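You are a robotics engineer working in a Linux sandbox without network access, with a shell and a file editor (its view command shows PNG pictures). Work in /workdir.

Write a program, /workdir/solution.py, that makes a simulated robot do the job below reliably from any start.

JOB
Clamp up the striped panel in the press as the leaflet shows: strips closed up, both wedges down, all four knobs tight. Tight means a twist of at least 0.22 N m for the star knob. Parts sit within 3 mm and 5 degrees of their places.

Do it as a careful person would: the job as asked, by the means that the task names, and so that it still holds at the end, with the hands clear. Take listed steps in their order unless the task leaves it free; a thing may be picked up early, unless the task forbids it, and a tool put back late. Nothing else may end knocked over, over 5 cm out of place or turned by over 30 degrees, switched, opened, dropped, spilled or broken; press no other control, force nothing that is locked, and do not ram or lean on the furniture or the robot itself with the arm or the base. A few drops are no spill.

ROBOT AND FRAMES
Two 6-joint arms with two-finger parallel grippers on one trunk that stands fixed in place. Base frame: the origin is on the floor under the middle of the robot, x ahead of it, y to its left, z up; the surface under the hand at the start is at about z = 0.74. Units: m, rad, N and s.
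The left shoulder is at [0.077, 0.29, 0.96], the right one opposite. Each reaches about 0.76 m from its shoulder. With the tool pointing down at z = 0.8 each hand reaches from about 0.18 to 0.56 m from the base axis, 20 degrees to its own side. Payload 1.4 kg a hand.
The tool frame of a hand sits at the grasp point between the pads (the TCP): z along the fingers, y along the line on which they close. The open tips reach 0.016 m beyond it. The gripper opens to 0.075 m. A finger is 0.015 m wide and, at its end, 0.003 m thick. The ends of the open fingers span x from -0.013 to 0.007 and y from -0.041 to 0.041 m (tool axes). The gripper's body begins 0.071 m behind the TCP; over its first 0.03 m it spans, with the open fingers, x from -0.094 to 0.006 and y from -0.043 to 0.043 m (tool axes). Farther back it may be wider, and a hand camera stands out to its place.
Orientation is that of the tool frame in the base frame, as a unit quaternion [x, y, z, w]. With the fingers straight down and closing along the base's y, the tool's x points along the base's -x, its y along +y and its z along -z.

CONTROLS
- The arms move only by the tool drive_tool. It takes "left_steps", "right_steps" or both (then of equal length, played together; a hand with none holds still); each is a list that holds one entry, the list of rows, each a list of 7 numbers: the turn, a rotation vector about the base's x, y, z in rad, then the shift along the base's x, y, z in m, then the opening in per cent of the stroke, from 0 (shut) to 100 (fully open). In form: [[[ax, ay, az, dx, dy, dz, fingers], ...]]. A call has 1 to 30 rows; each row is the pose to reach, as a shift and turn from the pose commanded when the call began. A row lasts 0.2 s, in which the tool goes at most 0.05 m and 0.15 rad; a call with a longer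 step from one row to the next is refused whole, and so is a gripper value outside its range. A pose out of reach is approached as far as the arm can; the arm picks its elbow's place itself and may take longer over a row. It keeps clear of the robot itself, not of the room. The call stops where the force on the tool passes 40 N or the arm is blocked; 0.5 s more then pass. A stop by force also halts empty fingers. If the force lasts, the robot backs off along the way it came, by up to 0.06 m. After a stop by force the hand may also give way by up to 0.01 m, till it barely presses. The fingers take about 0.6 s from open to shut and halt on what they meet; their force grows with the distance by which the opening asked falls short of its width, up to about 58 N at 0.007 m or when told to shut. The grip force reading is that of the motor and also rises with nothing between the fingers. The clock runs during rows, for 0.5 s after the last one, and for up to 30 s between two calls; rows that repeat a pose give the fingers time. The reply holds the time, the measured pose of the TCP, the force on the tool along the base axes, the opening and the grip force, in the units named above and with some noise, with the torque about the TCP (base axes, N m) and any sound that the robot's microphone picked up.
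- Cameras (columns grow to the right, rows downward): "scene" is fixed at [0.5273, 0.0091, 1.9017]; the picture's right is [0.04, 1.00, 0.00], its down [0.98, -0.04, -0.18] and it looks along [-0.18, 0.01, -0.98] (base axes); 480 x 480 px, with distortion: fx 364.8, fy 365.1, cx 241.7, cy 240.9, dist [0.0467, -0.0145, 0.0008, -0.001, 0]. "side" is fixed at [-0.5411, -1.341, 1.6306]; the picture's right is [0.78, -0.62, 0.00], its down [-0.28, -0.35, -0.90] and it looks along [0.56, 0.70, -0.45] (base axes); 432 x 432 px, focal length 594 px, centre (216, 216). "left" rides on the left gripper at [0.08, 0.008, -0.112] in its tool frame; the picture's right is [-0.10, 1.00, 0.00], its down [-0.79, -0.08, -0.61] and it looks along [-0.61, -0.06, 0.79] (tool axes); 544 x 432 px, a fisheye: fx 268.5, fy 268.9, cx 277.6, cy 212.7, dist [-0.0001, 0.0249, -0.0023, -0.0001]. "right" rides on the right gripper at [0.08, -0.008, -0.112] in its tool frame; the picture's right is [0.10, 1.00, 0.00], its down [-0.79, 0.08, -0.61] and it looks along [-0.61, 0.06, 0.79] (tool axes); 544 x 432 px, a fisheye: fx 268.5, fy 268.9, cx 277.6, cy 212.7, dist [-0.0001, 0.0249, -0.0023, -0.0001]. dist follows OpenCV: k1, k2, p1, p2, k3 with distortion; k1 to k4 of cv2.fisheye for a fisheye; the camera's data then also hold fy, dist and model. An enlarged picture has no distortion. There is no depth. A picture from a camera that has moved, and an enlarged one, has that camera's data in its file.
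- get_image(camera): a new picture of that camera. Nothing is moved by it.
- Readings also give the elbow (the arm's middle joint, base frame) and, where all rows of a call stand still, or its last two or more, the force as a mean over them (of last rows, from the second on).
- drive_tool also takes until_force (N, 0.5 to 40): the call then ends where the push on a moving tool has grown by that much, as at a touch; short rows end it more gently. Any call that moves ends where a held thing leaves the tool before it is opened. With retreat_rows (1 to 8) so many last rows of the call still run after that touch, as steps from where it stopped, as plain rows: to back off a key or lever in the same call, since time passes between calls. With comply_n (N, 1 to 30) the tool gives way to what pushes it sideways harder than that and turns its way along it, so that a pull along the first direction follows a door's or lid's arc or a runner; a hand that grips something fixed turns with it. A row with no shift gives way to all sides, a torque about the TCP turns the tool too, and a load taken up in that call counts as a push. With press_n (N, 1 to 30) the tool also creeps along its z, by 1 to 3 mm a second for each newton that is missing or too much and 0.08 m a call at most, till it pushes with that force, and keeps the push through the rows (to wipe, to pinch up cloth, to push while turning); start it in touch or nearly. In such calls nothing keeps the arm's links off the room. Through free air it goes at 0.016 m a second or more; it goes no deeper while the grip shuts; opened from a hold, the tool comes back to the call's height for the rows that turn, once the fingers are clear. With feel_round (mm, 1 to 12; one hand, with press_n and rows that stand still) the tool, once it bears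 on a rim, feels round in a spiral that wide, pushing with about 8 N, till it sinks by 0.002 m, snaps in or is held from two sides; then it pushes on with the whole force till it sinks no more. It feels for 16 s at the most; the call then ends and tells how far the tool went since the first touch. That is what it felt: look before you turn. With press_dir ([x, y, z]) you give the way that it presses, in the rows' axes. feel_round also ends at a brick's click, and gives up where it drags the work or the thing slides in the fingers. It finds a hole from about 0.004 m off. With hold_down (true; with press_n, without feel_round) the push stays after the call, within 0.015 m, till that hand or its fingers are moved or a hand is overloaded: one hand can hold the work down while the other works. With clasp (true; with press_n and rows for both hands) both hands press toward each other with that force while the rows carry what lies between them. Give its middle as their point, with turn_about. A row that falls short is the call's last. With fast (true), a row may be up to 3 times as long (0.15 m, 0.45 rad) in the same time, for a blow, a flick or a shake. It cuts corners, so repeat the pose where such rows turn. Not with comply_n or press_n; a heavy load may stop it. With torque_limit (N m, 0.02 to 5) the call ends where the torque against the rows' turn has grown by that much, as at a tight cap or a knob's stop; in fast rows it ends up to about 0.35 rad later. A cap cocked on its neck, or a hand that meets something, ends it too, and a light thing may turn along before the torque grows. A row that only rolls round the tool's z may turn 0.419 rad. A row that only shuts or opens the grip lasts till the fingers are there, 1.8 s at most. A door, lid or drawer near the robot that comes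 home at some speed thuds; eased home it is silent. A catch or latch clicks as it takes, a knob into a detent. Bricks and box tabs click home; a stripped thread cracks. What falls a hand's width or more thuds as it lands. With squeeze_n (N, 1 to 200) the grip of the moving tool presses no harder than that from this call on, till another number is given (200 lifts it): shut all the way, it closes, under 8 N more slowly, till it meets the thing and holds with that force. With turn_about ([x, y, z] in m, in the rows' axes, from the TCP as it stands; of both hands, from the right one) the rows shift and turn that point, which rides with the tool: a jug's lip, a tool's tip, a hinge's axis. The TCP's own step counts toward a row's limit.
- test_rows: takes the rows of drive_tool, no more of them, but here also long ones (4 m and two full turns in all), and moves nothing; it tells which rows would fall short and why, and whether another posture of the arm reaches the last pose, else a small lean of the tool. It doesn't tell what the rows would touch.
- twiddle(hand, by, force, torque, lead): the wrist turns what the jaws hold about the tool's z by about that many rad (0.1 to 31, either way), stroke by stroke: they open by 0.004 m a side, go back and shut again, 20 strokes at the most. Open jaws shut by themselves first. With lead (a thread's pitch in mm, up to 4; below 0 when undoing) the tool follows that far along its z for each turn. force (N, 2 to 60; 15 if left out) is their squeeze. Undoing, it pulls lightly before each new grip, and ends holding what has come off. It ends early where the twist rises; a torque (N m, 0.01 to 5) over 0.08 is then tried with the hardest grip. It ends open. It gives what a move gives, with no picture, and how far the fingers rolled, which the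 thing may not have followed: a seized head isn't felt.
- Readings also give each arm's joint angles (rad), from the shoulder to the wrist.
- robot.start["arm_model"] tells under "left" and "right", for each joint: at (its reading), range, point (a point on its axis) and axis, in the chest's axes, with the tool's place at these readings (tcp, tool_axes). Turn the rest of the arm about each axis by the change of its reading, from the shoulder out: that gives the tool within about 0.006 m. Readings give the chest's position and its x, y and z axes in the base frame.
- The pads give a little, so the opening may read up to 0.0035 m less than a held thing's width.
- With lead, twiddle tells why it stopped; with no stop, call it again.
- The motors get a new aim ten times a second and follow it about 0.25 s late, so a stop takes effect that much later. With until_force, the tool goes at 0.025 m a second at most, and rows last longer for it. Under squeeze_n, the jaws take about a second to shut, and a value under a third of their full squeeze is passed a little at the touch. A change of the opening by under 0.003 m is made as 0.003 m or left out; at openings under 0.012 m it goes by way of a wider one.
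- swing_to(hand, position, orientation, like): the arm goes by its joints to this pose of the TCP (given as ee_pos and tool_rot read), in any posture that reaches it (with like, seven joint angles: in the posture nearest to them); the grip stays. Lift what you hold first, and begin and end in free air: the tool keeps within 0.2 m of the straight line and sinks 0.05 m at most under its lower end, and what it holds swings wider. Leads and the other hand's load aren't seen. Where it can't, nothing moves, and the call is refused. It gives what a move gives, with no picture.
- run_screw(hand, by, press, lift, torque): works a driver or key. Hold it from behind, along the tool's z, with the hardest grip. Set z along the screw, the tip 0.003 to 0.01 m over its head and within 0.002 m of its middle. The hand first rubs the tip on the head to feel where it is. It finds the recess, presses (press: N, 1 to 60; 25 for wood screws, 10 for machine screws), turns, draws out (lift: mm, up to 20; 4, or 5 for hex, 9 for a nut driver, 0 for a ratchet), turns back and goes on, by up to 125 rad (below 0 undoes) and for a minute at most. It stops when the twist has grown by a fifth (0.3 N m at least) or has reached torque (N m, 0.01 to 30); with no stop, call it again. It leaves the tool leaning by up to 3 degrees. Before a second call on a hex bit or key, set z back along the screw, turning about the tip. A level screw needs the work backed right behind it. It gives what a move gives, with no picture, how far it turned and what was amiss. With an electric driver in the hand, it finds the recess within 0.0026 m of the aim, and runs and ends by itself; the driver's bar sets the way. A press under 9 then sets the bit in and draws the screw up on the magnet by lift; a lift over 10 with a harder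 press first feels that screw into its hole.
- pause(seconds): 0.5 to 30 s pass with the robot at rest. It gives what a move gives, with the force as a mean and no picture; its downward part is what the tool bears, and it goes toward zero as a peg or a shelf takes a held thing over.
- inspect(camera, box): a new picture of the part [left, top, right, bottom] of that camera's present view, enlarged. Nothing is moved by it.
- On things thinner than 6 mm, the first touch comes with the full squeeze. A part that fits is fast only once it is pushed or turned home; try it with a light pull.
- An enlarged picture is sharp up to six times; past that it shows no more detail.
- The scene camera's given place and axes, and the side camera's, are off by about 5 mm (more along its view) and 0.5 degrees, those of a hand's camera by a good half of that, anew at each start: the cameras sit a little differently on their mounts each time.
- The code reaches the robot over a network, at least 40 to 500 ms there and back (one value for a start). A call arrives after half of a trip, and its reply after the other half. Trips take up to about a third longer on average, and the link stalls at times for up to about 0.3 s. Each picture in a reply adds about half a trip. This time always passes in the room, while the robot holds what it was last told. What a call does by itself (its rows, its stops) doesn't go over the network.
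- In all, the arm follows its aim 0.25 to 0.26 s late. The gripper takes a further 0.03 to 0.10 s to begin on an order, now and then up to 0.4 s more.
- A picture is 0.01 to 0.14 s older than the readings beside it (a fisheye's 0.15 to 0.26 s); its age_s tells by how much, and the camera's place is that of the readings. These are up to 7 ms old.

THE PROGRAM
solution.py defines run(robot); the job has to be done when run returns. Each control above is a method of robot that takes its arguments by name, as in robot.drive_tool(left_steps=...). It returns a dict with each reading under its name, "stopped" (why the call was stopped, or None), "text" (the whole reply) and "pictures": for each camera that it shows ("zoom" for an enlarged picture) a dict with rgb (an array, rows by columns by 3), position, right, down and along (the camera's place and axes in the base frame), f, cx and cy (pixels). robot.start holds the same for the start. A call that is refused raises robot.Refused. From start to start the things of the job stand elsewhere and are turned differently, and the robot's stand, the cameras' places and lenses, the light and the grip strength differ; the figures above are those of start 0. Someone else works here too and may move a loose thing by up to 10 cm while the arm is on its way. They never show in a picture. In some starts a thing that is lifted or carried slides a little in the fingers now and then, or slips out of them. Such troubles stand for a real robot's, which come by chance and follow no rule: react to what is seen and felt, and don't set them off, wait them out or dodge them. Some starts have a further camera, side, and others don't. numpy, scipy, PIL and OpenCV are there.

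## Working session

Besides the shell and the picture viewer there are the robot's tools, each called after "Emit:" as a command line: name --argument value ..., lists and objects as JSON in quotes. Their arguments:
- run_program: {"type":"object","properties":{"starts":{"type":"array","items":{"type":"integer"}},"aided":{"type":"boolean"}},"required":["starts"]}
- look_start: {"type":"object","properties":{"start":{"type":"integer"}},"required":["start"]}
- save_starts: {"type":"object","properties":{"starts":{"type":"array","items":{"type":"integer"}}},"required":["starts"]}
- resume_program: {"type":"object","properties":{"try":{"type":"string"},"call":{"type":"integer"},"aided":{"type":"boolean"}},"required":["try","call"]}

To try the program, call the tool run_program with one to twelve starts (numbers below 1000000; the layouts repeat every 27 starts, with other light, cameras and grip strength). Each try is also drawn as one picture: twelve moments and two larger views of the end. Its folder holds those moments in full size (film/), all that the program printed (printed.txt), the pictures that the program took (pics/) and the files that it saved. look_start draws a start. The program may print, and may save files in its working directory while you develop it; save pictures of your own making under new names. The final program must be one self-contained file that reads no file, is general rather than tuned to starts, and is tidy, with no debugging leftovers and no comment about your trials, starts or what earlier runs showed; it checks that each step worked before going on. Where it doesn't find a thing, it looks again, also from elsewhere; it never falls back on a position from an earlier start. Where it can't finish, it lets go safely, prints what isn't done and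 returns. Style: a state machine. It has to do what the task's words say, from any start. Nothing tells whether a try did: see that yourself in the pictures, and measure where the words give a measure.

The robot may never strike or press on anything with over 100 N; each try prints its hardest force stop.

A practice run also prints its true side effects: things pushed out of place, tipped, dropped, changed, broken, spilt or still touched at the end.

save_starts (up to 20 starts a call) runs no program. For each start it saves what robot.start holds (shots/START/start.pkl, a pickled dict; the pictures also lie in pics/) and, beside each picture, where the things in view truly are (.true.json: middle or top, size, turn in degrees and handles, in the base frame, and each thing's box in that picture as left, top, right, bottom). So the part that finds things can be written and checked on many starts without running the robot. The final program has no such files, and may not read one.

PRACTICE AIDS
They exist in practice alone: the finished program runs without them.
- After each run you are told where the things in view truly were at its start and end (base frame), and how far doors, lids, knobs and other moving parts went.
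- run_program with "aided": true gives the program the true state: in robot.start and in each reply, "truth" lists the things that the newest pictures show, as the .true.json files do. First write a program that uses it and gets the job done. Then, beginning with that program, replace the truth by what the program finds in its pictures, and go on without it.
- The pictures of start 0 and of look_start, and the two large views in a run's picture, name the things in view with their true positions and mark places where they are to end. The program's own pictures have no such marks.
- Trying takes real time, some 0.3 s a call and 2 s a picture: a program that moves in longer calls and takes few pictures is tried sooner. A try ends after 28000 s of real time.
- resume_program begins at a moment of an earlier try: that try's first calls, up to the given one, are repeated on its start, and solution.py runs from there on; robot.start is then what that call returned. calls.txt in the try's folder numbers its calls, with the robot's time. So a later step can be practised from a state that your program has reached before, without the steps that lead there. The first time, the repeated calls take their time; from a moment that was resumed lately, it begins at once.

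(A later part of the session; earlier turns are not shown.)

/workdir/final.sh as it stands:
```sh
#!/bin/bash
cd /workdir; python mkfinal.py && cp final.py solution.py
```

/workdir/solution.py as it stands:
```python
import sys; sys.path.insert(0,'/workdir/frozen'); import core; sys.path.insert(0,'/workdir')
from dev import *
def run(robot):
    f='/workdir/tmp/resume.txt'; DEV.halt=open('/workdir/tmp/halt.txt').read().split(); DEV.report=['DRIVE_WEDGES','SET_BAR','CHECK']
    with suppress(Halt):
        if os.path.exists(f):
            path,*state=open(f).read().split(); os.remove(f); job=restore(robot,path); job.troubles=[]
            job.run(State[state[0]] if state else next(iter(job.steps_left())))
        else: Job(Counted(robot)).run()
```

View /workdir/runs/059_start313/film.png

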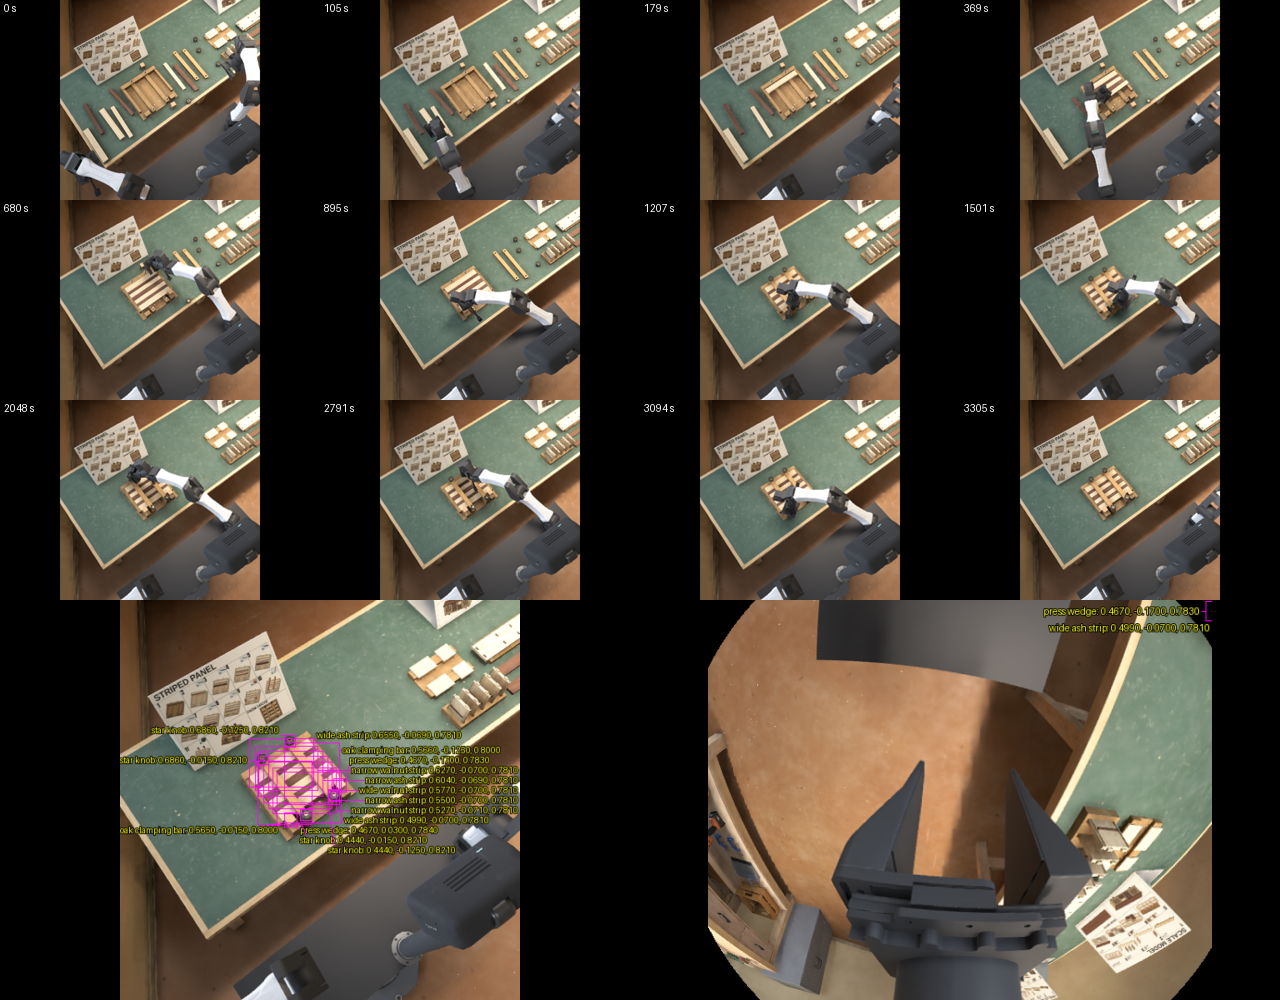

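```bash
cd /workdir && ./final.sh; wc final.py; sed -n 1,620p final.py
```

```text
used once: ['__call__', '__matmul__']
attrs never read set() | leftovers [] | lines 2257 | longest 155
  2257  14461 118137 final.py
"""Clamp up the striped panel in the press.

The scene camera finds the press and the loose parts. The hands' cameras then match the parts' edges to
measure each part before it is taken, in the fingers, and at its place; the same matches teach each arm
where its readings are wrong. A state machine (Job) lays and closes up the strips, sets and taps down the
wedges, lays the bars, and starts, runs down and tightens the knobs. After any trouble it puts down what
it holds, surveys the bench again and goes on with the first step that is not yet done.
"""

from contextlib import suppress
from enum import Enum, auto
from itertools import product

import cv2
import numpy as np
from scipy.spatial import ConvexHull
from scipy.spatial.transform import Rotation

cv2.setNumThreads(1)

# ---------------------------------------------------------------- geometry

X, Y, Z = np.eye(3)
BENCH = 0.74


def rot(v):
    return cv2.Rodrigues(np.asarray(v, float))[0]


def rotvec(R):
    return Rotation.from_matrix(R).as_rotvec()


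def wrap(a, period=2 * np.pi):
    return (a + period / 2) % period - period / 2


def skew(v):
    return np.array([[0, -v[2], v[1]], [v[2], 0, -v[0]], [-v[1], v[0], 0]])


def unit(v):
    return v / np.linalg.norm(v, axis=-1, keepdims=True)


class Pose:
    """A rigid placement; `a @ b` chains two, `a(points)` maps points."""

    def __init__(self, p=(0, 0, 0), R=np.eye(3)):
        self.p, self.R = np.array(p, float), np.array(R, float)

    @staticmethod
    def flat(x, y, z, yaw=0.0):
        return Pose((x, y, z), rot(Z * yaw))

    def __matmul__(self, other):
        return Pose(self.p + self.R @ other.p, self.R @ other.R)

    def __call__(self, points):
        return np.asarray(points, float) @ self.R.T + self.p

    @property
    def inv(self):
        return Pose(-self.R.T @ self.p, self.R.T)

    @property
    def yaw(self):
        return np.arctan2(self.R[1, 0], self.R[0, 0])

    @property
    def tilt(self):
        return np.arccos(np.clip(self.R[2, 2], -1, 1))

    def shifted(self, d):
        return Pose(self.p + d, self.R)

    def nudged(self, twist, pivot=None):
        """Shift by twist[:3] and turn by twist[3:] about the pivot, in the outer frame's axes."""
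        pivot = self.p if pivot is None else pivot
        M = rot(twist[3:])
        return Pose(pivot + M @ (self.p - pivot) + twist[:3], M @ self.R)

    @staticmethod
    def of(twist):
        return Pose(twist[:3], rot(twist[3:]))

    def twist_to(self, other):
        return np.r_[other.p - self.p, rotvec(other.R @ self.R.T)]


def tool_axes(heading, lean=0.0):
    """Jaws level and across the heading; the fingers lean from straight down toward the heading."""
    return rot(Z * heading) @ rot(-Y * lean) @ np.diag([-1.0, 1.0, -1.0])


# ---------------------------------------------------------------- shapes

BOX_EDGES = [(0, 1), (2, 3), (4, 5), (6, 7), (0, 2), (1, 3), (4, 6), (5, 7), (0, 4), (1, 5), (2, 6), (3, 7)]


def box(x0, x1, y0, y1, z0, z1):
    return np.array([[x, y, z] for x in (x0, x1) for y in (y0, y1) for z in (z0, z1)], float)


def ring(x, y, z, r, n=16):
    a = np.arange(n) * 2 * np.pi / n
    return np.c_[x + r * np.cos(a), y + r * np.sin(a), np.full(n, z)]


def post(x, y, r, z0, z1):
    return np.r_[ring(x, y, z0, r, 10), ring(x, y, z1, r, 10)]


def faces(corners):
    """The planes (normal, offset) round the convex solid with these corners."""
    return np.unique(np.round(ConvexHull(corners).equations, 7), axis=0)


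def depth_in(points, solid):
    """Positive inside the solid, negative outside."""
    return -(points @ solid[:, :3].T + solid[:, 3]).max(-1)


def line_samples(a, b, step):
    a, d = np.asarray(a, float), np.subtract(b, a)
    n = max(2, int(np.linalg.norm(d) / step))
    return a + np.outer((np.arange(n) + 0.5) / n, d), np.tile(unit(d), (n, 1))


def loop_samples(points):
    return points, unit(np.roll(points, -1, 0) - np.roll(points, 1, 0))


class Shape:
    """Convex solids, and points with tangents on the edges that a camera can see; rims show only in outline."""

    def __init__(self, boxes=(), curves=(), studs=(), solids=(), rims=(), step=0.004):
        self.studs, self.rims = studs, rims
        self.solids = [faces(corners) for corners in boxes]
        parts = [self._real(*line_samples(c[a], c[b], step)) for c in boxes for a, b in BOX_EDGES] + list(curves)
        self.P, self.T = (np.concatenate(x) for x in zip(*parts))
        others = [post(x, y, r * 0.97, z0, z1) for x, y, r, z0, z1 in studs] + list(solids)
        self.solids += [faces(corners) for corners in others]
        self.pieces = list(boxes) + others
        self.corners = np.concatenate(self.pieces)
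        self.skin = np.concatenate([self.corners, self.P] + [P for P, _ in rims])
        self.low, self.high = self.corners.min(0), self.corners.max(0)
        self.middle = (self.low + self.high) / 2
        self.radius = np.linalg.norm(self.corners - self.middle, axis=1).max()

    def _real(self, P, T):
        """Drop edge points that lie inside the union of the boxes or on a flat part of its skin."""
        u = unit(np.cross(T, [0.36, 0.48, 0.8]))
        a = (np.arange(16) * np.pi / 8 + 0.1)[:, None, None]
        around = P + 3e-4 * (np.cos(a) * u + np.sin(a) * np.cross(T, u))
        filled = np.any([depth_in(around, s) > 0 for s in self.solids], 0).sum(0)
        keep = (np.abs(filled - 8) > 1) & (filled < 15)
        return P[keep], T[keep]

    def edges(self, eye):
        """The fixed edges and the outlines of the round studs as seen from the eye."""
        parts = [(self.P, self.T)]
        for P, T in self.rims:
            outline = ~self.hides(P, 2 * P - eye)
            parts.append((P[outline], T[outline]))
        for x, y, r, z0, z1 in self.studs:
            toward = np.arctan2(eye[1] - y, eye[0] - x)
            half = np.arccos(r / max(np.hypot(eye[0] - x, eye[1] - y), 1.01 * r))
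            for a in (toward - half, toward + half):
                u, v = x + r * np.cos(a), y + r * np.sin(a)
                parts.append(line_samples((u, v, z0), (u, v, z1), 0.0025))
        return tuple(np.concatenate(x) for x in zip(*parts))

    def gap(self, points, beyond):
        """About how near the points come to this shape; anything over `beyond` is not told apart."""
        points = points[np.all((points > self.low - beyond) & (points < self.high + beyond), 1)]
        return min(beyond, *(-depth_in(points, s).max() for s in self.solids)) if len(points) else beyond

    def hides(self, points, eye):
        """Which of the points this shape covers from the eye (all in its own frame)."""
        D = eye - points
        along = np.clip(((self.middle - points) * D).sum(1) / (D * D).sum(1), 0, 1)
        near = np.flatnonzero(np.linalg.norm(points + along[:, None] * D - self.middle, axis=1) < self.radius)
        covered = np.zeros(len(points), bool)
        for solid in self.solids if len(near) else ():
            if np.any(depth_in(eye, solid) > 0):
                continue
            height = points[near] @ solid[:, :3].T + solid[:, 3] + 1e-4
            slope = D[near] @ solid[:, :3].T
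            slope[np.abs(slope) < 1e-12] = 1e-12
            t = -height / slope
            covered[near] |= np.where(slope < 0, t, 0).max(1).clip(0) < np.where(slope > 0, t, 1).min(1).clip(None, 1)
        return covered


def gap_between(shape, other, pose, beyond):
    """About how near another shape, at that pose in this one's frame, comes to it."""
    middle = pose(other.middle)
    if np.linalg.norm(middle - np.clip(middle, shape.low, shape.high)) > other.radius + beyond:
        return beyond
    return min(shape.gap(pose(other.skin), beyond), other.gap(pose.inv(shape.skin), beyond))


# The press's frame: origin on the bench amid the studs, x toward the fence.
RUNNER_TOP, PANEL_TOP, BAR_TOP, STUD_TOP = 0.032, 0.050, 0.070, 0.084
FENCE_X, RAIL_END_X, RAIL_Y = 0.1085, -0.084, 0.1212
STUD_X, STUD_Y, SLOT_Y = 0.1213, 0.0551, 0.1002
STRIP_HALF, STRIP_HEIGHT, TONGUE = 0.120, 0.018, 0.004


def press_shape():
    boxes = [box(-0.1362, 0.1360, -0.1422, 0.1422, 0, 0.012), box(FENCE_X, 0.1345, -0.1362, 0.1362, 0.012, 0.047)]
    curves, studs = [], []
    for s in (-1, 1):
        block = box(-0.1343, -0.1030, s * 0.0821, s * 0.1182, 0.012, 0.0472)
        block[[5, 7], 0] = -0.1085
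        boxes += [block,
                  box(RAIL_END_X, FENCE_X, s * RAIL_Y, s * 0.1362, 0.012, 0.041),
                  box(-0.1103, FENCE_X, s * STUD_Y - 0.013, s * STUD_Y + 0.013, 0.012, RUNNER_TOP),
                  box(-0.1343, -0.1103, s * STUD_Y - 0.013, s * STUD_Y + 0.013, 0.012, 0.047)]
        for e in (-1, 1):
            studs.append((e * STUD_X, s * STUD_Y, 0.004, 0.047, STUD_TOP - 0.001))
            curves += [loop_samples(ring(e * STUD_X, s * STUD_Y, STUD_TOP, 0.003, 8)),
                       loop_samples(ring(e * 0.0902, s * 0.0221, 0.01201, 0.0038, 8))]
    return Shape(boxes, curves, studs)


def strip_shape(width, tongues=False):
    """Along x, standing on z = 0; the width is that of the top face."""
    boxes = [box(-STRIP_HALF, STRIP_HALF, -width / 2, width / 2, 0, STRIP_HEIGHT)]
    if tongues:
        boxes.append(box(-STRIP_HALF, STRIP_HALF, -width / 2 - TONGUE, width / 2 + TONGUE, 0.006, 0.012))
    return Shape(boxes)


def bar_shape():
    holes = [loop_samples(ring(e * STUD_X, 0, 0.02001, 0.005, 14)) for e in (-1, 1)]
    return Shape([box(-0.136, 0.136, -0.013, 0.013, 0, 0.020)], holes)


def wedge_shape():
    """The upright face looks along +x, the sloping one along -x."""
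    body = box(-0.0135, 0.0135, -0.015, 0.015, 0, 0.045)
    body[[0, 2], 0] = -0.0065
    return Shape([body], step=0.002)


def knob_shape():
    """A lobe points along x."""
    a = np.arange(42) * np.pi / 21
    r = 0.0175 + 0.0013 * np.cos(6 * a)
    stars = [np.c_[r * np.cos(a), r * np.sin(a), np.full(len(a), z)] for z in (0.0105, 0.0203)]
    return Shape(curves=[loop_samples(ring(0, 0, 0.02201, r, n)) for r, n in ((0.00624, 24), (0.0043, 20))],
                 rims=[loop_samples(c) for c in stars + [ring(0, 0, 0.02201, 0.0161, 30), ring(0, 0, 0, 0.010, 32)]],
                 studs=[(0, 0, 0.010, 0, 0.0105)], solids=[post(0, 0, 0.0165, 0.0105, 0.0219)])


def leaflet_shape():
    """The sheet's foot lies along y; it leans back toward +x on its stand."""
    sheet = np.array([[0, -0.209, 0.004], [0, 0.209, 0.004], [0.15, 0.209, 0.268], [0.15, -0.209, 0.268]])
    return Shape(curves=[line_samples(a, b, 0.006) for a, b in zip(sheet, np.roll(sheet, 1, 0))],
                 solids=[np.r_[sheet, box(0, 0.193, -0.209, 0.209, 0, 0.001)]])


SHAPES = {"press": press_shape(), "leaflet": leaflet_shape(), "wide ash": strip_shape(0.036), "narrow ash": strip_shape(0.026),
          "wide walnut": strip_shape(0.028, True), "narrow walnut": strip_shape(0.020, True),
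          "bar": bar_shape(), "wedge": wedge_shape(), "knob": knob_shape()}


# ---------------------------------------------------------------- pictures

class View:
    """One picture with its lens; points are given in the camera's own frame."""

    def __init__(self, picture):
        u, _, v = np.linalg.svd(np.array([picture["right"], picture["down"], picture["along"]], float).T)
        self.given = Pose(picture["position"], u @ v)
        self.rgb = np.asarray(picture["rgb"])
        self.focal = np.array([picture["f"], picture.get("fy", picture["f"])], float)
        self.centre = np.array([picture["cx"], picture["cy"]], float)
        self.dist = np.array(picture.get("dist", np.zeros(5)), float)
        self.fisheye = picture.get("model") == "fisheye"
        self.size = np.array(self.rgb.shape[1::-1])
        self._smooth = self._maps = None

    def pixels(self, C):
        k, xy = self.dist, C[..., :2]
        if self.fisheye:
            r = np.linalg.norm(xy, axis=-1)
            t = np.arctan2(r, C[..., 2])
            s = t * t
            n = xy * (t * (1 + s * (k[0] + s * (k[1] + s * (k[2] + s * k[3])))) / np.maximum(r, 1e-9))[..., None]
        else:
            n = xy / np.maximum(C[..., 2:], 1e-4)
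            s = np.minimum((n * n).sum(-1, keepdims=True), 2)
            n = n * (1 + s * (k[0] + s * (k[1] + s * k[4])) + 2 * (n @ k[[3, 2]])[..., None]) + s * k[[3, 2]]
        return n * self.focal + self.centre

    def shows(self, C, margin=4):
        uv = self.pixels(C)
        inside = (C[..., 2] > 0.03) & np.all((uv > margin) & (uv < self.size - 1 - margin), -1)
        return inside & (np.linalg.norm(uv - self.centre, axis=-1) < 1.1 * self.focal[0]) if self.fisheye else inside

    def gradient(self, C):
        """Pixels per metre of a point's motion: N x 2 x 3."""
        uv = self.pixels(C)
        return np.stack([(self.pixels(C + 1e-5 * e) - uv) / 1e-5 for e in (X, Y, Z)], -1)

    @property
    def smooth(self):
        if self._smooth is None:
            self._smooth = cv2.GaussianBlur(np.sqrt(self.rgb.astype(np.float32) + 8) * 16, (0, 0), 0.7)
        return self._smooth

    @property
    def edge_maps(self):
        """For each of eight normal directions, the distance to the nearest edge that has it."""
        if self._maps is None:
            image = cv2.GaussianBlur(self.smooth, (0, 0), 0.8)
            gx, gy = cv2.Sobel(image, -1, 1, 0), cv2.Sobel(image, -1, 0, 1)
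            size = np.hypot(gx, gy)
            best = size.argmax(2)[..., None]
            gx, gy = (np.take_along_axis(g, best, 2)[..., 0] for g in (gx, gy))
            low = max(12.0, 3.0 * np.percentile(size.max(2), 30))
            edge = cv2.Canny(gx.astype(np.int16), gy.astype(np.int16), low, 1.8 * low, L2gradient=True) > 0
            direction = np.arctan2(gy, gx) * 8 / np.pi
            self._maps = np.stack([cv2.distanceTransform(
                np.uint8(~(edge & (np.abs(wrap(direction - k, 8)) < 1.1))), cv2.DIST_L2, 3) for k in range(8)])
        return self._maps

    def edge_peaks(self, uv, normal, reach, keep=3):
        """Offsets and strengths of the clearest colour steps along each normal."""
        s = np.arange(-reach - 1.5, reach + 1.51, 0.5)
        along = np.c_[-normal[:, 1], normal[:, 0]]
        profile = 0
        for side in (-1.5, 0, 1.5):
            g = ((uv + side * along)[:, None] + s[:, None] * normal[:, None]).astype(np.float32)
            profile = profile + cv2.remap(self.smooth, g[..., 0], g[..., 1], cv2.INTER_CUBIC, borderMode=cv2.BORDER_REPLICATE)
        step = np.linalg.norm(profile[:, 2:] - profile[:, :-2], axis=2) / 5.2
        a, b, c = step[:, :-2], step[:, 1:-1], step[:, 2:]
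        strength = np.where((b > a) & (b >= c) & (b > 2.5), b, 0)
        offset = s[2:-2] + np.clip(0.25 * (a - c) / np.minimum(a - 2 * b + c, -1e-6), -0.5, 0.5)
        order = np.argsort(-strength, 1)[:, :keep]
        return np.take_along_axis(offset, order, 1), np.take_along_axis(strength, order, 1)


# ---------------------------------------------------------------- kinematics

SIDE = {"left": 1, "right": -1}
SHOULDER_X, SHOULDER_Y, SHOULDER_Z, SHOULDER_OUT = 0.06, 0.30, 0.96, 0.02
UPPER_ARM, FOREARM, WRIST, HAND = 0.264, np.array([0.245, 0, 0.06]), 0.074, np.array([0.1664, 0, -0.044])
FLANGE_TO_TOOL = np.array([[0, 0, 1.0], [0, 1, 0], [-1, 0, 0]])
JOINT_LOW = np.array([-2.4, -1.4, 0.42, -1.48, 0.10, -2.0])
JOINT_HIGH = np.array([2.4, 2.0, 2.9, 1.48, 3.04, 2.0])


def shoulder(side):
    return np.array([SHOULDER_X, side * SHOULDER_Y, SHOULDER_Z])


def bearing(side, point):
    """The heading from the shoulder to the point."""
    return np.arctan2(*(point - shoulder(side))[1::-1])


def chain(side, q):
    """The tool's pose, and a point on and the axis of each of the six joints."""
    R1 = rot(-side * q[0] * Z)
    R2 = R1 @ rot(q[1] * Y)
    R3 = R2 @ rot((q[2] - np.pi / 2) * Y)
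    R4 = R3 @ rot(q[3] * Y)
    R5 = R4 @ rot(side * (q[4] - np.pi / 2) * Z)
    R6 = R5 @ rot(-side * q[5] * X)
    points = np.cumsum([shoulder(side), R1[:, 0] * SHOULDER_OUT, R2[:, 2] * UPPER_ARM, R3 @ FOREARM, R4[:, 0] * WRIST, 0 * X], 0)
    axes = np.array([-side * Z, R1[:, 1], R1[:, 1], R1[:, 1], side * R4[:, 2], -side * R5[:, 0]])
    return Pose(points[5] + R6 @ HAND, R6 @ FLANGE_TO_TOOL), points, axes


def forward(side, q):
    return chain(side, q)[0]


def jacobian(side, q):
    tool, points, axes = chain(side, q)
    return np.r_[np.cross(axes, tool.p - points).T, axes.T]


def inverse(side, tool):
    """The joint angles for a tool pose, elbow up, or None if the arm is too short."""
    flange = tool.R @ FLANGE_TO_TOOL.T
    wrist = tool.p - flange @ HAND - shoulder(side)
    swing = np.arctan2(wrist[1], wrist[0])
    R1 = rot(swing * Z)
    pointing = R1.T @ flange[:, 0]
    pitch, sway = np.arctan2(-pointing[2], pointing[0]), np.arcsin(np.clip(pointing[1], -1, 1))
    out = np.hypot(wrist[0], wrist[1]) - SHOULDER_OUT - WRIST * np.cos(pitch)
    up = wrist[2] + WRIST * np.sin(pitch)
    forearm = np.linalg.norm(FOREARM)
    cosine = (out * out + up * up - UPPER_ARM ** 2 - forearm ** 2) / (2 * UPPER_ARM * forearm)
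    if abs(cosine) > 1:
        return None
    bend = np.arccos(cosine)
    q2 = np.arctan2(out, up) - np.arctan2(forearm * np.sin(bend), UPPER_ARM + forearm * cosine)
    q3 = bend + np.arctan2(FOREARM[2], FOREARM[0])
    roll = (R1 @ rot(pitch * Y) @ rot(sway * Z)).T @ flange
    return np.array([-side * swing, q2, q3, pitch - q2 - q3 + np.pi / 2, np.pi / 2 + side * sway,
                     -side * np.arctan2(roll[2, 1], roll[1, 1])])


def joint_room(q):
    """How far the posture is from the nearest joint limit; negative beyond it."""
    return -1.0 if q is None else min((q - JOINT_LOW).min(), (JOINT_HIGH - q).min())


# ---------------------------------------------------------------- matching shapes to pictures

FIXED = np.zeros((6, 0))
RANDOM = np.random.default_rng(1)


def lying(shift, turn):
    """The spread of a thing that may slide and turn on a level surface."""
    return np.diag([shift, shift, 0, 0, 0, turn])[:, [0, 1, 5]]


def loose(shift, turn):
    return np.diag(np.r_[np.broadcast_to(shift, 3), np.broadcast_to(turn, 3)])


class Item:
    """A shape in a match. The spread's columns are its one-sigma twists; a rider moves with the camera.

    A match tells how much of its edges is in view (seen), which share of that meets an edge in the
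    picture (agree), and that share for the edges that fix its least certain motion (firm).
    """

    def __init__(self, shape, pose, spread=FIXED, rides=False, measured=True, outline=False):
        self.shape, self.start, self.pose, self.spread = shape, pose, pose, spread
        self.rides, self.measured, self.outline = rides, measured, outline
        self.seen, self.agree, self.firm, self.found = 0, 0.0, 0.0, False

    @property
    def quality(self):
        return (self.agree + self.firm) / 2 if self.spread.size else self.agree


class Match:
    """Finds the camera's and the items' poses at which the items' edges meet those in the pictures."""

    def __init__(self, views, camera, spread, items):
        self.views, self.start, self.camera, self.spread, self.items = views, camera, camera, spread, items
        ends = np.cumsum([spread.shape[1]] + [item.spread.shape[1] for item in items])
        self.own = slice(0, ends[0])
        for item, a, b in zip(items, ends, ends[1:]):
            item.own = slice(a, b)
        self.z = np.zeros(ends[-1])
        self.cov = np.eye(ends[-1])
        self.score = self.agree = 0.0
        self._place(self.z)
        self._sample()

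    def _place(self, z):
        self.z = z
        self.camera = self.start.nudged(self.spread @ z[self.own])
        for item in self.items:
            item.pose = item.start.nudged(item.spread @ z[item.own])
            item.frame = self.start if item.rides else self.camera
            item.local = item.frame.inv @ item.pose

    def _sample(self):
        """Choose the edge points that are in view, each in the sharpest picture that shows it."""
        self.groups = []
        eyes = [item.local.inv for item in self.items]
        for item, eye in zip(self.items, eyes):
            if not item.measured:
                continue
            P, T = item.shape.edges(eye.p)
            C = item.local(P)
            which = np.full(len(P), -1)
            for k, view in sorted(enumerate(self.views), key=lambda e: e[1].focal[0]):
                which[view.shows(C)] = k
            keep = np.flatnonzero(which >= 0)
            for other, inward in zip(self.items, eyes):
                if len(keep) and not item.outline:
                    keep = keep[~other.shape.hides(inward(C[keep]), inward.p)]
            for k, view in enumerate(self.views):
                mine = keep[which[keep] == k]
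                if len(mine):
                    length = np.linalg.norm(view.pixels(item.local(P[mine] + 1e-3 * T[mine])) - view.pixels(C[mine]), axis=1)
                    self.groups.append((item, view, P[mine], T[mine], np.clip(length * 1.5, 0, 1)))

    def _project(self):
        """For each picture: the points' pixels, normals, weights, items and their motion per variable."""
        out = {}
        for item, view, P, T, weight in self.groups:
            C = item.local(P)
            uv, G = view.pixels(C), view.gradient(C)
            tangent = unit(np.einsum("nij,nj->ni", G, T @ item.local.R.T) + 1e-9)
            G = G @ item.frame.R.T
            J = np.zeros((len(P), 2, len(self.z)))
            lever = P @ item.pose.R.T
            J[..., item.own] = np.concatenate([G, np.cross(lever[:, None], G)], 2) @ item.spread
            if not item.rides:
                lever = lever + item.pose.p - self.camera.p
                J[..., self.own] = -np.concatenate([G, np.cross(lever[:, None], G)], 2) @ self.spread
            owner = np.full(len(P), self.items.index(item))
            out.setdefault(view, []).append((uv, np.c_[-tangent[:, 1], tangent[:, 0]], weight, owner, J))
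        return [(view, *(np.concatenate(x) for x in zip(*parts))) for view, parts in out.items()]

    def search(self, tries=3, crowd=1200):
        """Anneal a crowd of guesses on the edge maps, then refine the best distinct ones."""
        total = sum(len(group[2]) for group in self.groups)
        if total < 12:
            return self.refine()
        parts = []
        for view, uv, normal, weight, _, J in self._project():
            pick = RANDOM.random(len(uv)) < weight * 350 / total
            facing = np.round(np.arctan2(normal[pick, 1], normal[pick, 0]) * 8 / np.pi).astype(int) % 8
            parts.append((view, np.float32(uv[pick]), facing, np.float32(J[pick])))
        motion = np.concatenate([J.reshape(-1, len(self.z)) for *_, J in parts])
        _, size, axes = np.linalg.svd(motion / np.sqrt(max(len(motion), 1) / 2), full_matrices=False)
        axes, size = axes[size > 1.0], size[size > 1.0]
        if not len(size):
            return self.refine()
        parts = [(view, uv, facing, J @ np.float32(axes.T)) for view, uv, facing, J in parts]

        def cost(guesses, blur):
            misses = []
            for view, uv, facing, J in parts:
                at = (uv[..., None] + J @ np.float32(guesses.T) + 0.5).astype(np.int32)
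                x, y = np.clip(at[:, 0], 0, view.size[0] - 1), np.clip(at[:, 1], 0, view.size[1] - 1)
                misses.append(np.minimum(view.edge_maps[facing[:, None], y, x] / blur, 1))
            return np.concatenate(misses).mean(0) + 0.004 * (guesses ** 2).sum(1)

        guesses = RANDOM.normal(size=(2 * crowd, len(size))) * 1.2
        guesses[0] = 0
        for blur in np.geomspace(np.clip(size[0] * 0.6, 3, 14), 2.5, 6):
            best = guesses[np.argsort(cost(guesses, blur))[:crowd // 12]]
            step = np.minimum(blur * 0.45 / size, 0.6)
            guesses = np.r_[best, np.repeat(best, 11, 0) + RANDOM.normal(size=(11 * len(best), len(size))) * step]
        guesses = guesses[np.argsort(cost(guesses, 2.5))]
        results = []
        for _ in range(tries):
            if len(guesses):
                self._place(guesses[0] @ axes)
                self.refine((5, 3, 2))
                results.append((self.score, self.z))
                guesses = guesses[np.linalg.norm((guesses - guesses[0]) * size, axis=1) > 4]
        self._place(max(results, key=lambda r: r[0])[1])
        return self.refine((3, 2, 2))

    def brightness(self, C):
        """The pictures' brightness at points in the camera's frame, or NaN where they are hidden."""
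        points, shade = C.reshape(-1, 3), np.full(C.shape[:-1], np.nan).ravel()
        hidden = np.any([item.shape.hides(item.local.inv(points), item.local.inv.p) for item in self.items], 0)
        for view in self.views:
            uv, shown = np.float32(view.pixels(points)), view.shows(points) & ~hidden
            shade[shown] = cv2.remap(np.float32(view.rgb).mean(2), uv[:, :1], uv[:, 1:], cv2.INTER_LINEAR)[shown, 0]
        return shade.reshape(C.shape[:-1])

    def retry(self, item, starts, spread, margin=0.03):
        """Search for one item alone, from other starts and more widely, and keep what fits better by the margin."""
        others = [Item(other.shape, item.frame @ other.local, measured=False) for other in self.items if other is not item]
        rivals = [Item(item.shape, start, spread) for start in starts]
        for rival in rivals:
            Match(self.views, item.frame, FIXED, [rival] + others).search(3, 720)
        best = max(rivals, key=lambda rival: rival.quality * min(2 * rival.seen / item.seen, 1))
        if best.quality > item.quality + margin and best.agree > item.agree + margin and 2 * best.seen > item.seen:
            item.start, self.z[item.own] = best.pose, 0
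            self._place(self.z)
            self.refine()

    def refine(self, reaches=(5, 3, 2, 2)):
        """Robust least squares on the colour steps found across the edges."""
        self._sample()
        for item in self.items:
            item.seen, item.agree, item.firm = 0, 0.0, 0.0
        if not self.groups:
            return self
        for reach in reaches:
            rows = [(np.einsum("ni,nik->nk", normal, J), weight, owner, *view.edge_peaks(uv, normal, reach))
                    for view, uv, normal, weight, owner, J in self._project()]
            A, weight, owner, offset, strength = (np.concatenate(x) for x in zip(*rows))
            trust = np.minimum(strength / 10, 1) * (strength / np.maximum(strength[:, :1], 1e-6)) ** 0.5
            step = np.zeros(len(self.z))
            for width in np.geomspace(reach / 2, max(reach / 5, 0.5), 4):
                miss = offset - (A @ step)[:, None]
                pull = trust / (1 + (miss / width) ** 2) ** 2
                nearest = pull.argmax(1)[:, None]
                w = np.take_along_axis(pull, nearest, 1)[:, 0] * weight / max(width, 1.2) ** 2
                information = (A.T * w) @ A + np.eye(len(step))
                step = np.linalg.solve(information, A.T @ (w * np.take_along_axis(offset, nearest, 1)[:, 0]) - self.z)
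            self._place(self.z + step)
        hit = ((np.abs(offset - (A @ step)[:, None]) < 1.0) & (strength > 3)).any(1) * weight
        for k, item in enumerate(self.items):
            item.seen = weight[owner == k].sum()
            item.agree = hit[owner == k].sum() / max(item.seen, 1)
            mine = A[owner == k, item.own]
            if mine.size:
                whole, met = ((mine.T * w[owner == k]) @ mine + np.eye(mine.shape[1]) for w in (weight, hit))
                item.firm = np.linalg.eigvals(np.linalg.solve(whole, met)).real.min()
        self.cov = np.linalg.inv(information)
        self.agree = hit.sum() / max(weight.sum(), 1)
        self.score = self.agree - 0.002 * self.z @ self.z
        return self


# ---------------------------------------------------------------- one arm

STROKE = 0.075
MOUNT = {"left": Pose((0.08, 0.008, -0.1117), rot([-0.4961, -0.5473, 1.6017])),
         "right": Pose((0.08, -0.008, -0.1113), rot([-0.5330, -0.4837, 1.4156]))}
PLAY = np.array([3.2, 1.0, 0.2, 0.6, 1.4, 1.0]) * 1e-3
FRICTION = np.array([4.5, 15.5, 9.0, 9.5, 9.7, 7.7]) * 1e-3
USUAL_LEAD = np.array([-FRICTION, FRICTION]) + [0, -0.0007, -0.0023, 0.0009, 0, 0]
STIFFNESS = np.array([80.0, 80.0, 80.0, 10.0, 10.0, 10.0])
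STRETCHED = 0.75
FLEX = np.array([0, 0.83, 0.12, 6.9, 7.8, 0]) * 1e-3
# What the readings leave out: joint offsets, the base's and the tip's twist, a passing twist, the wrist's flex.
```

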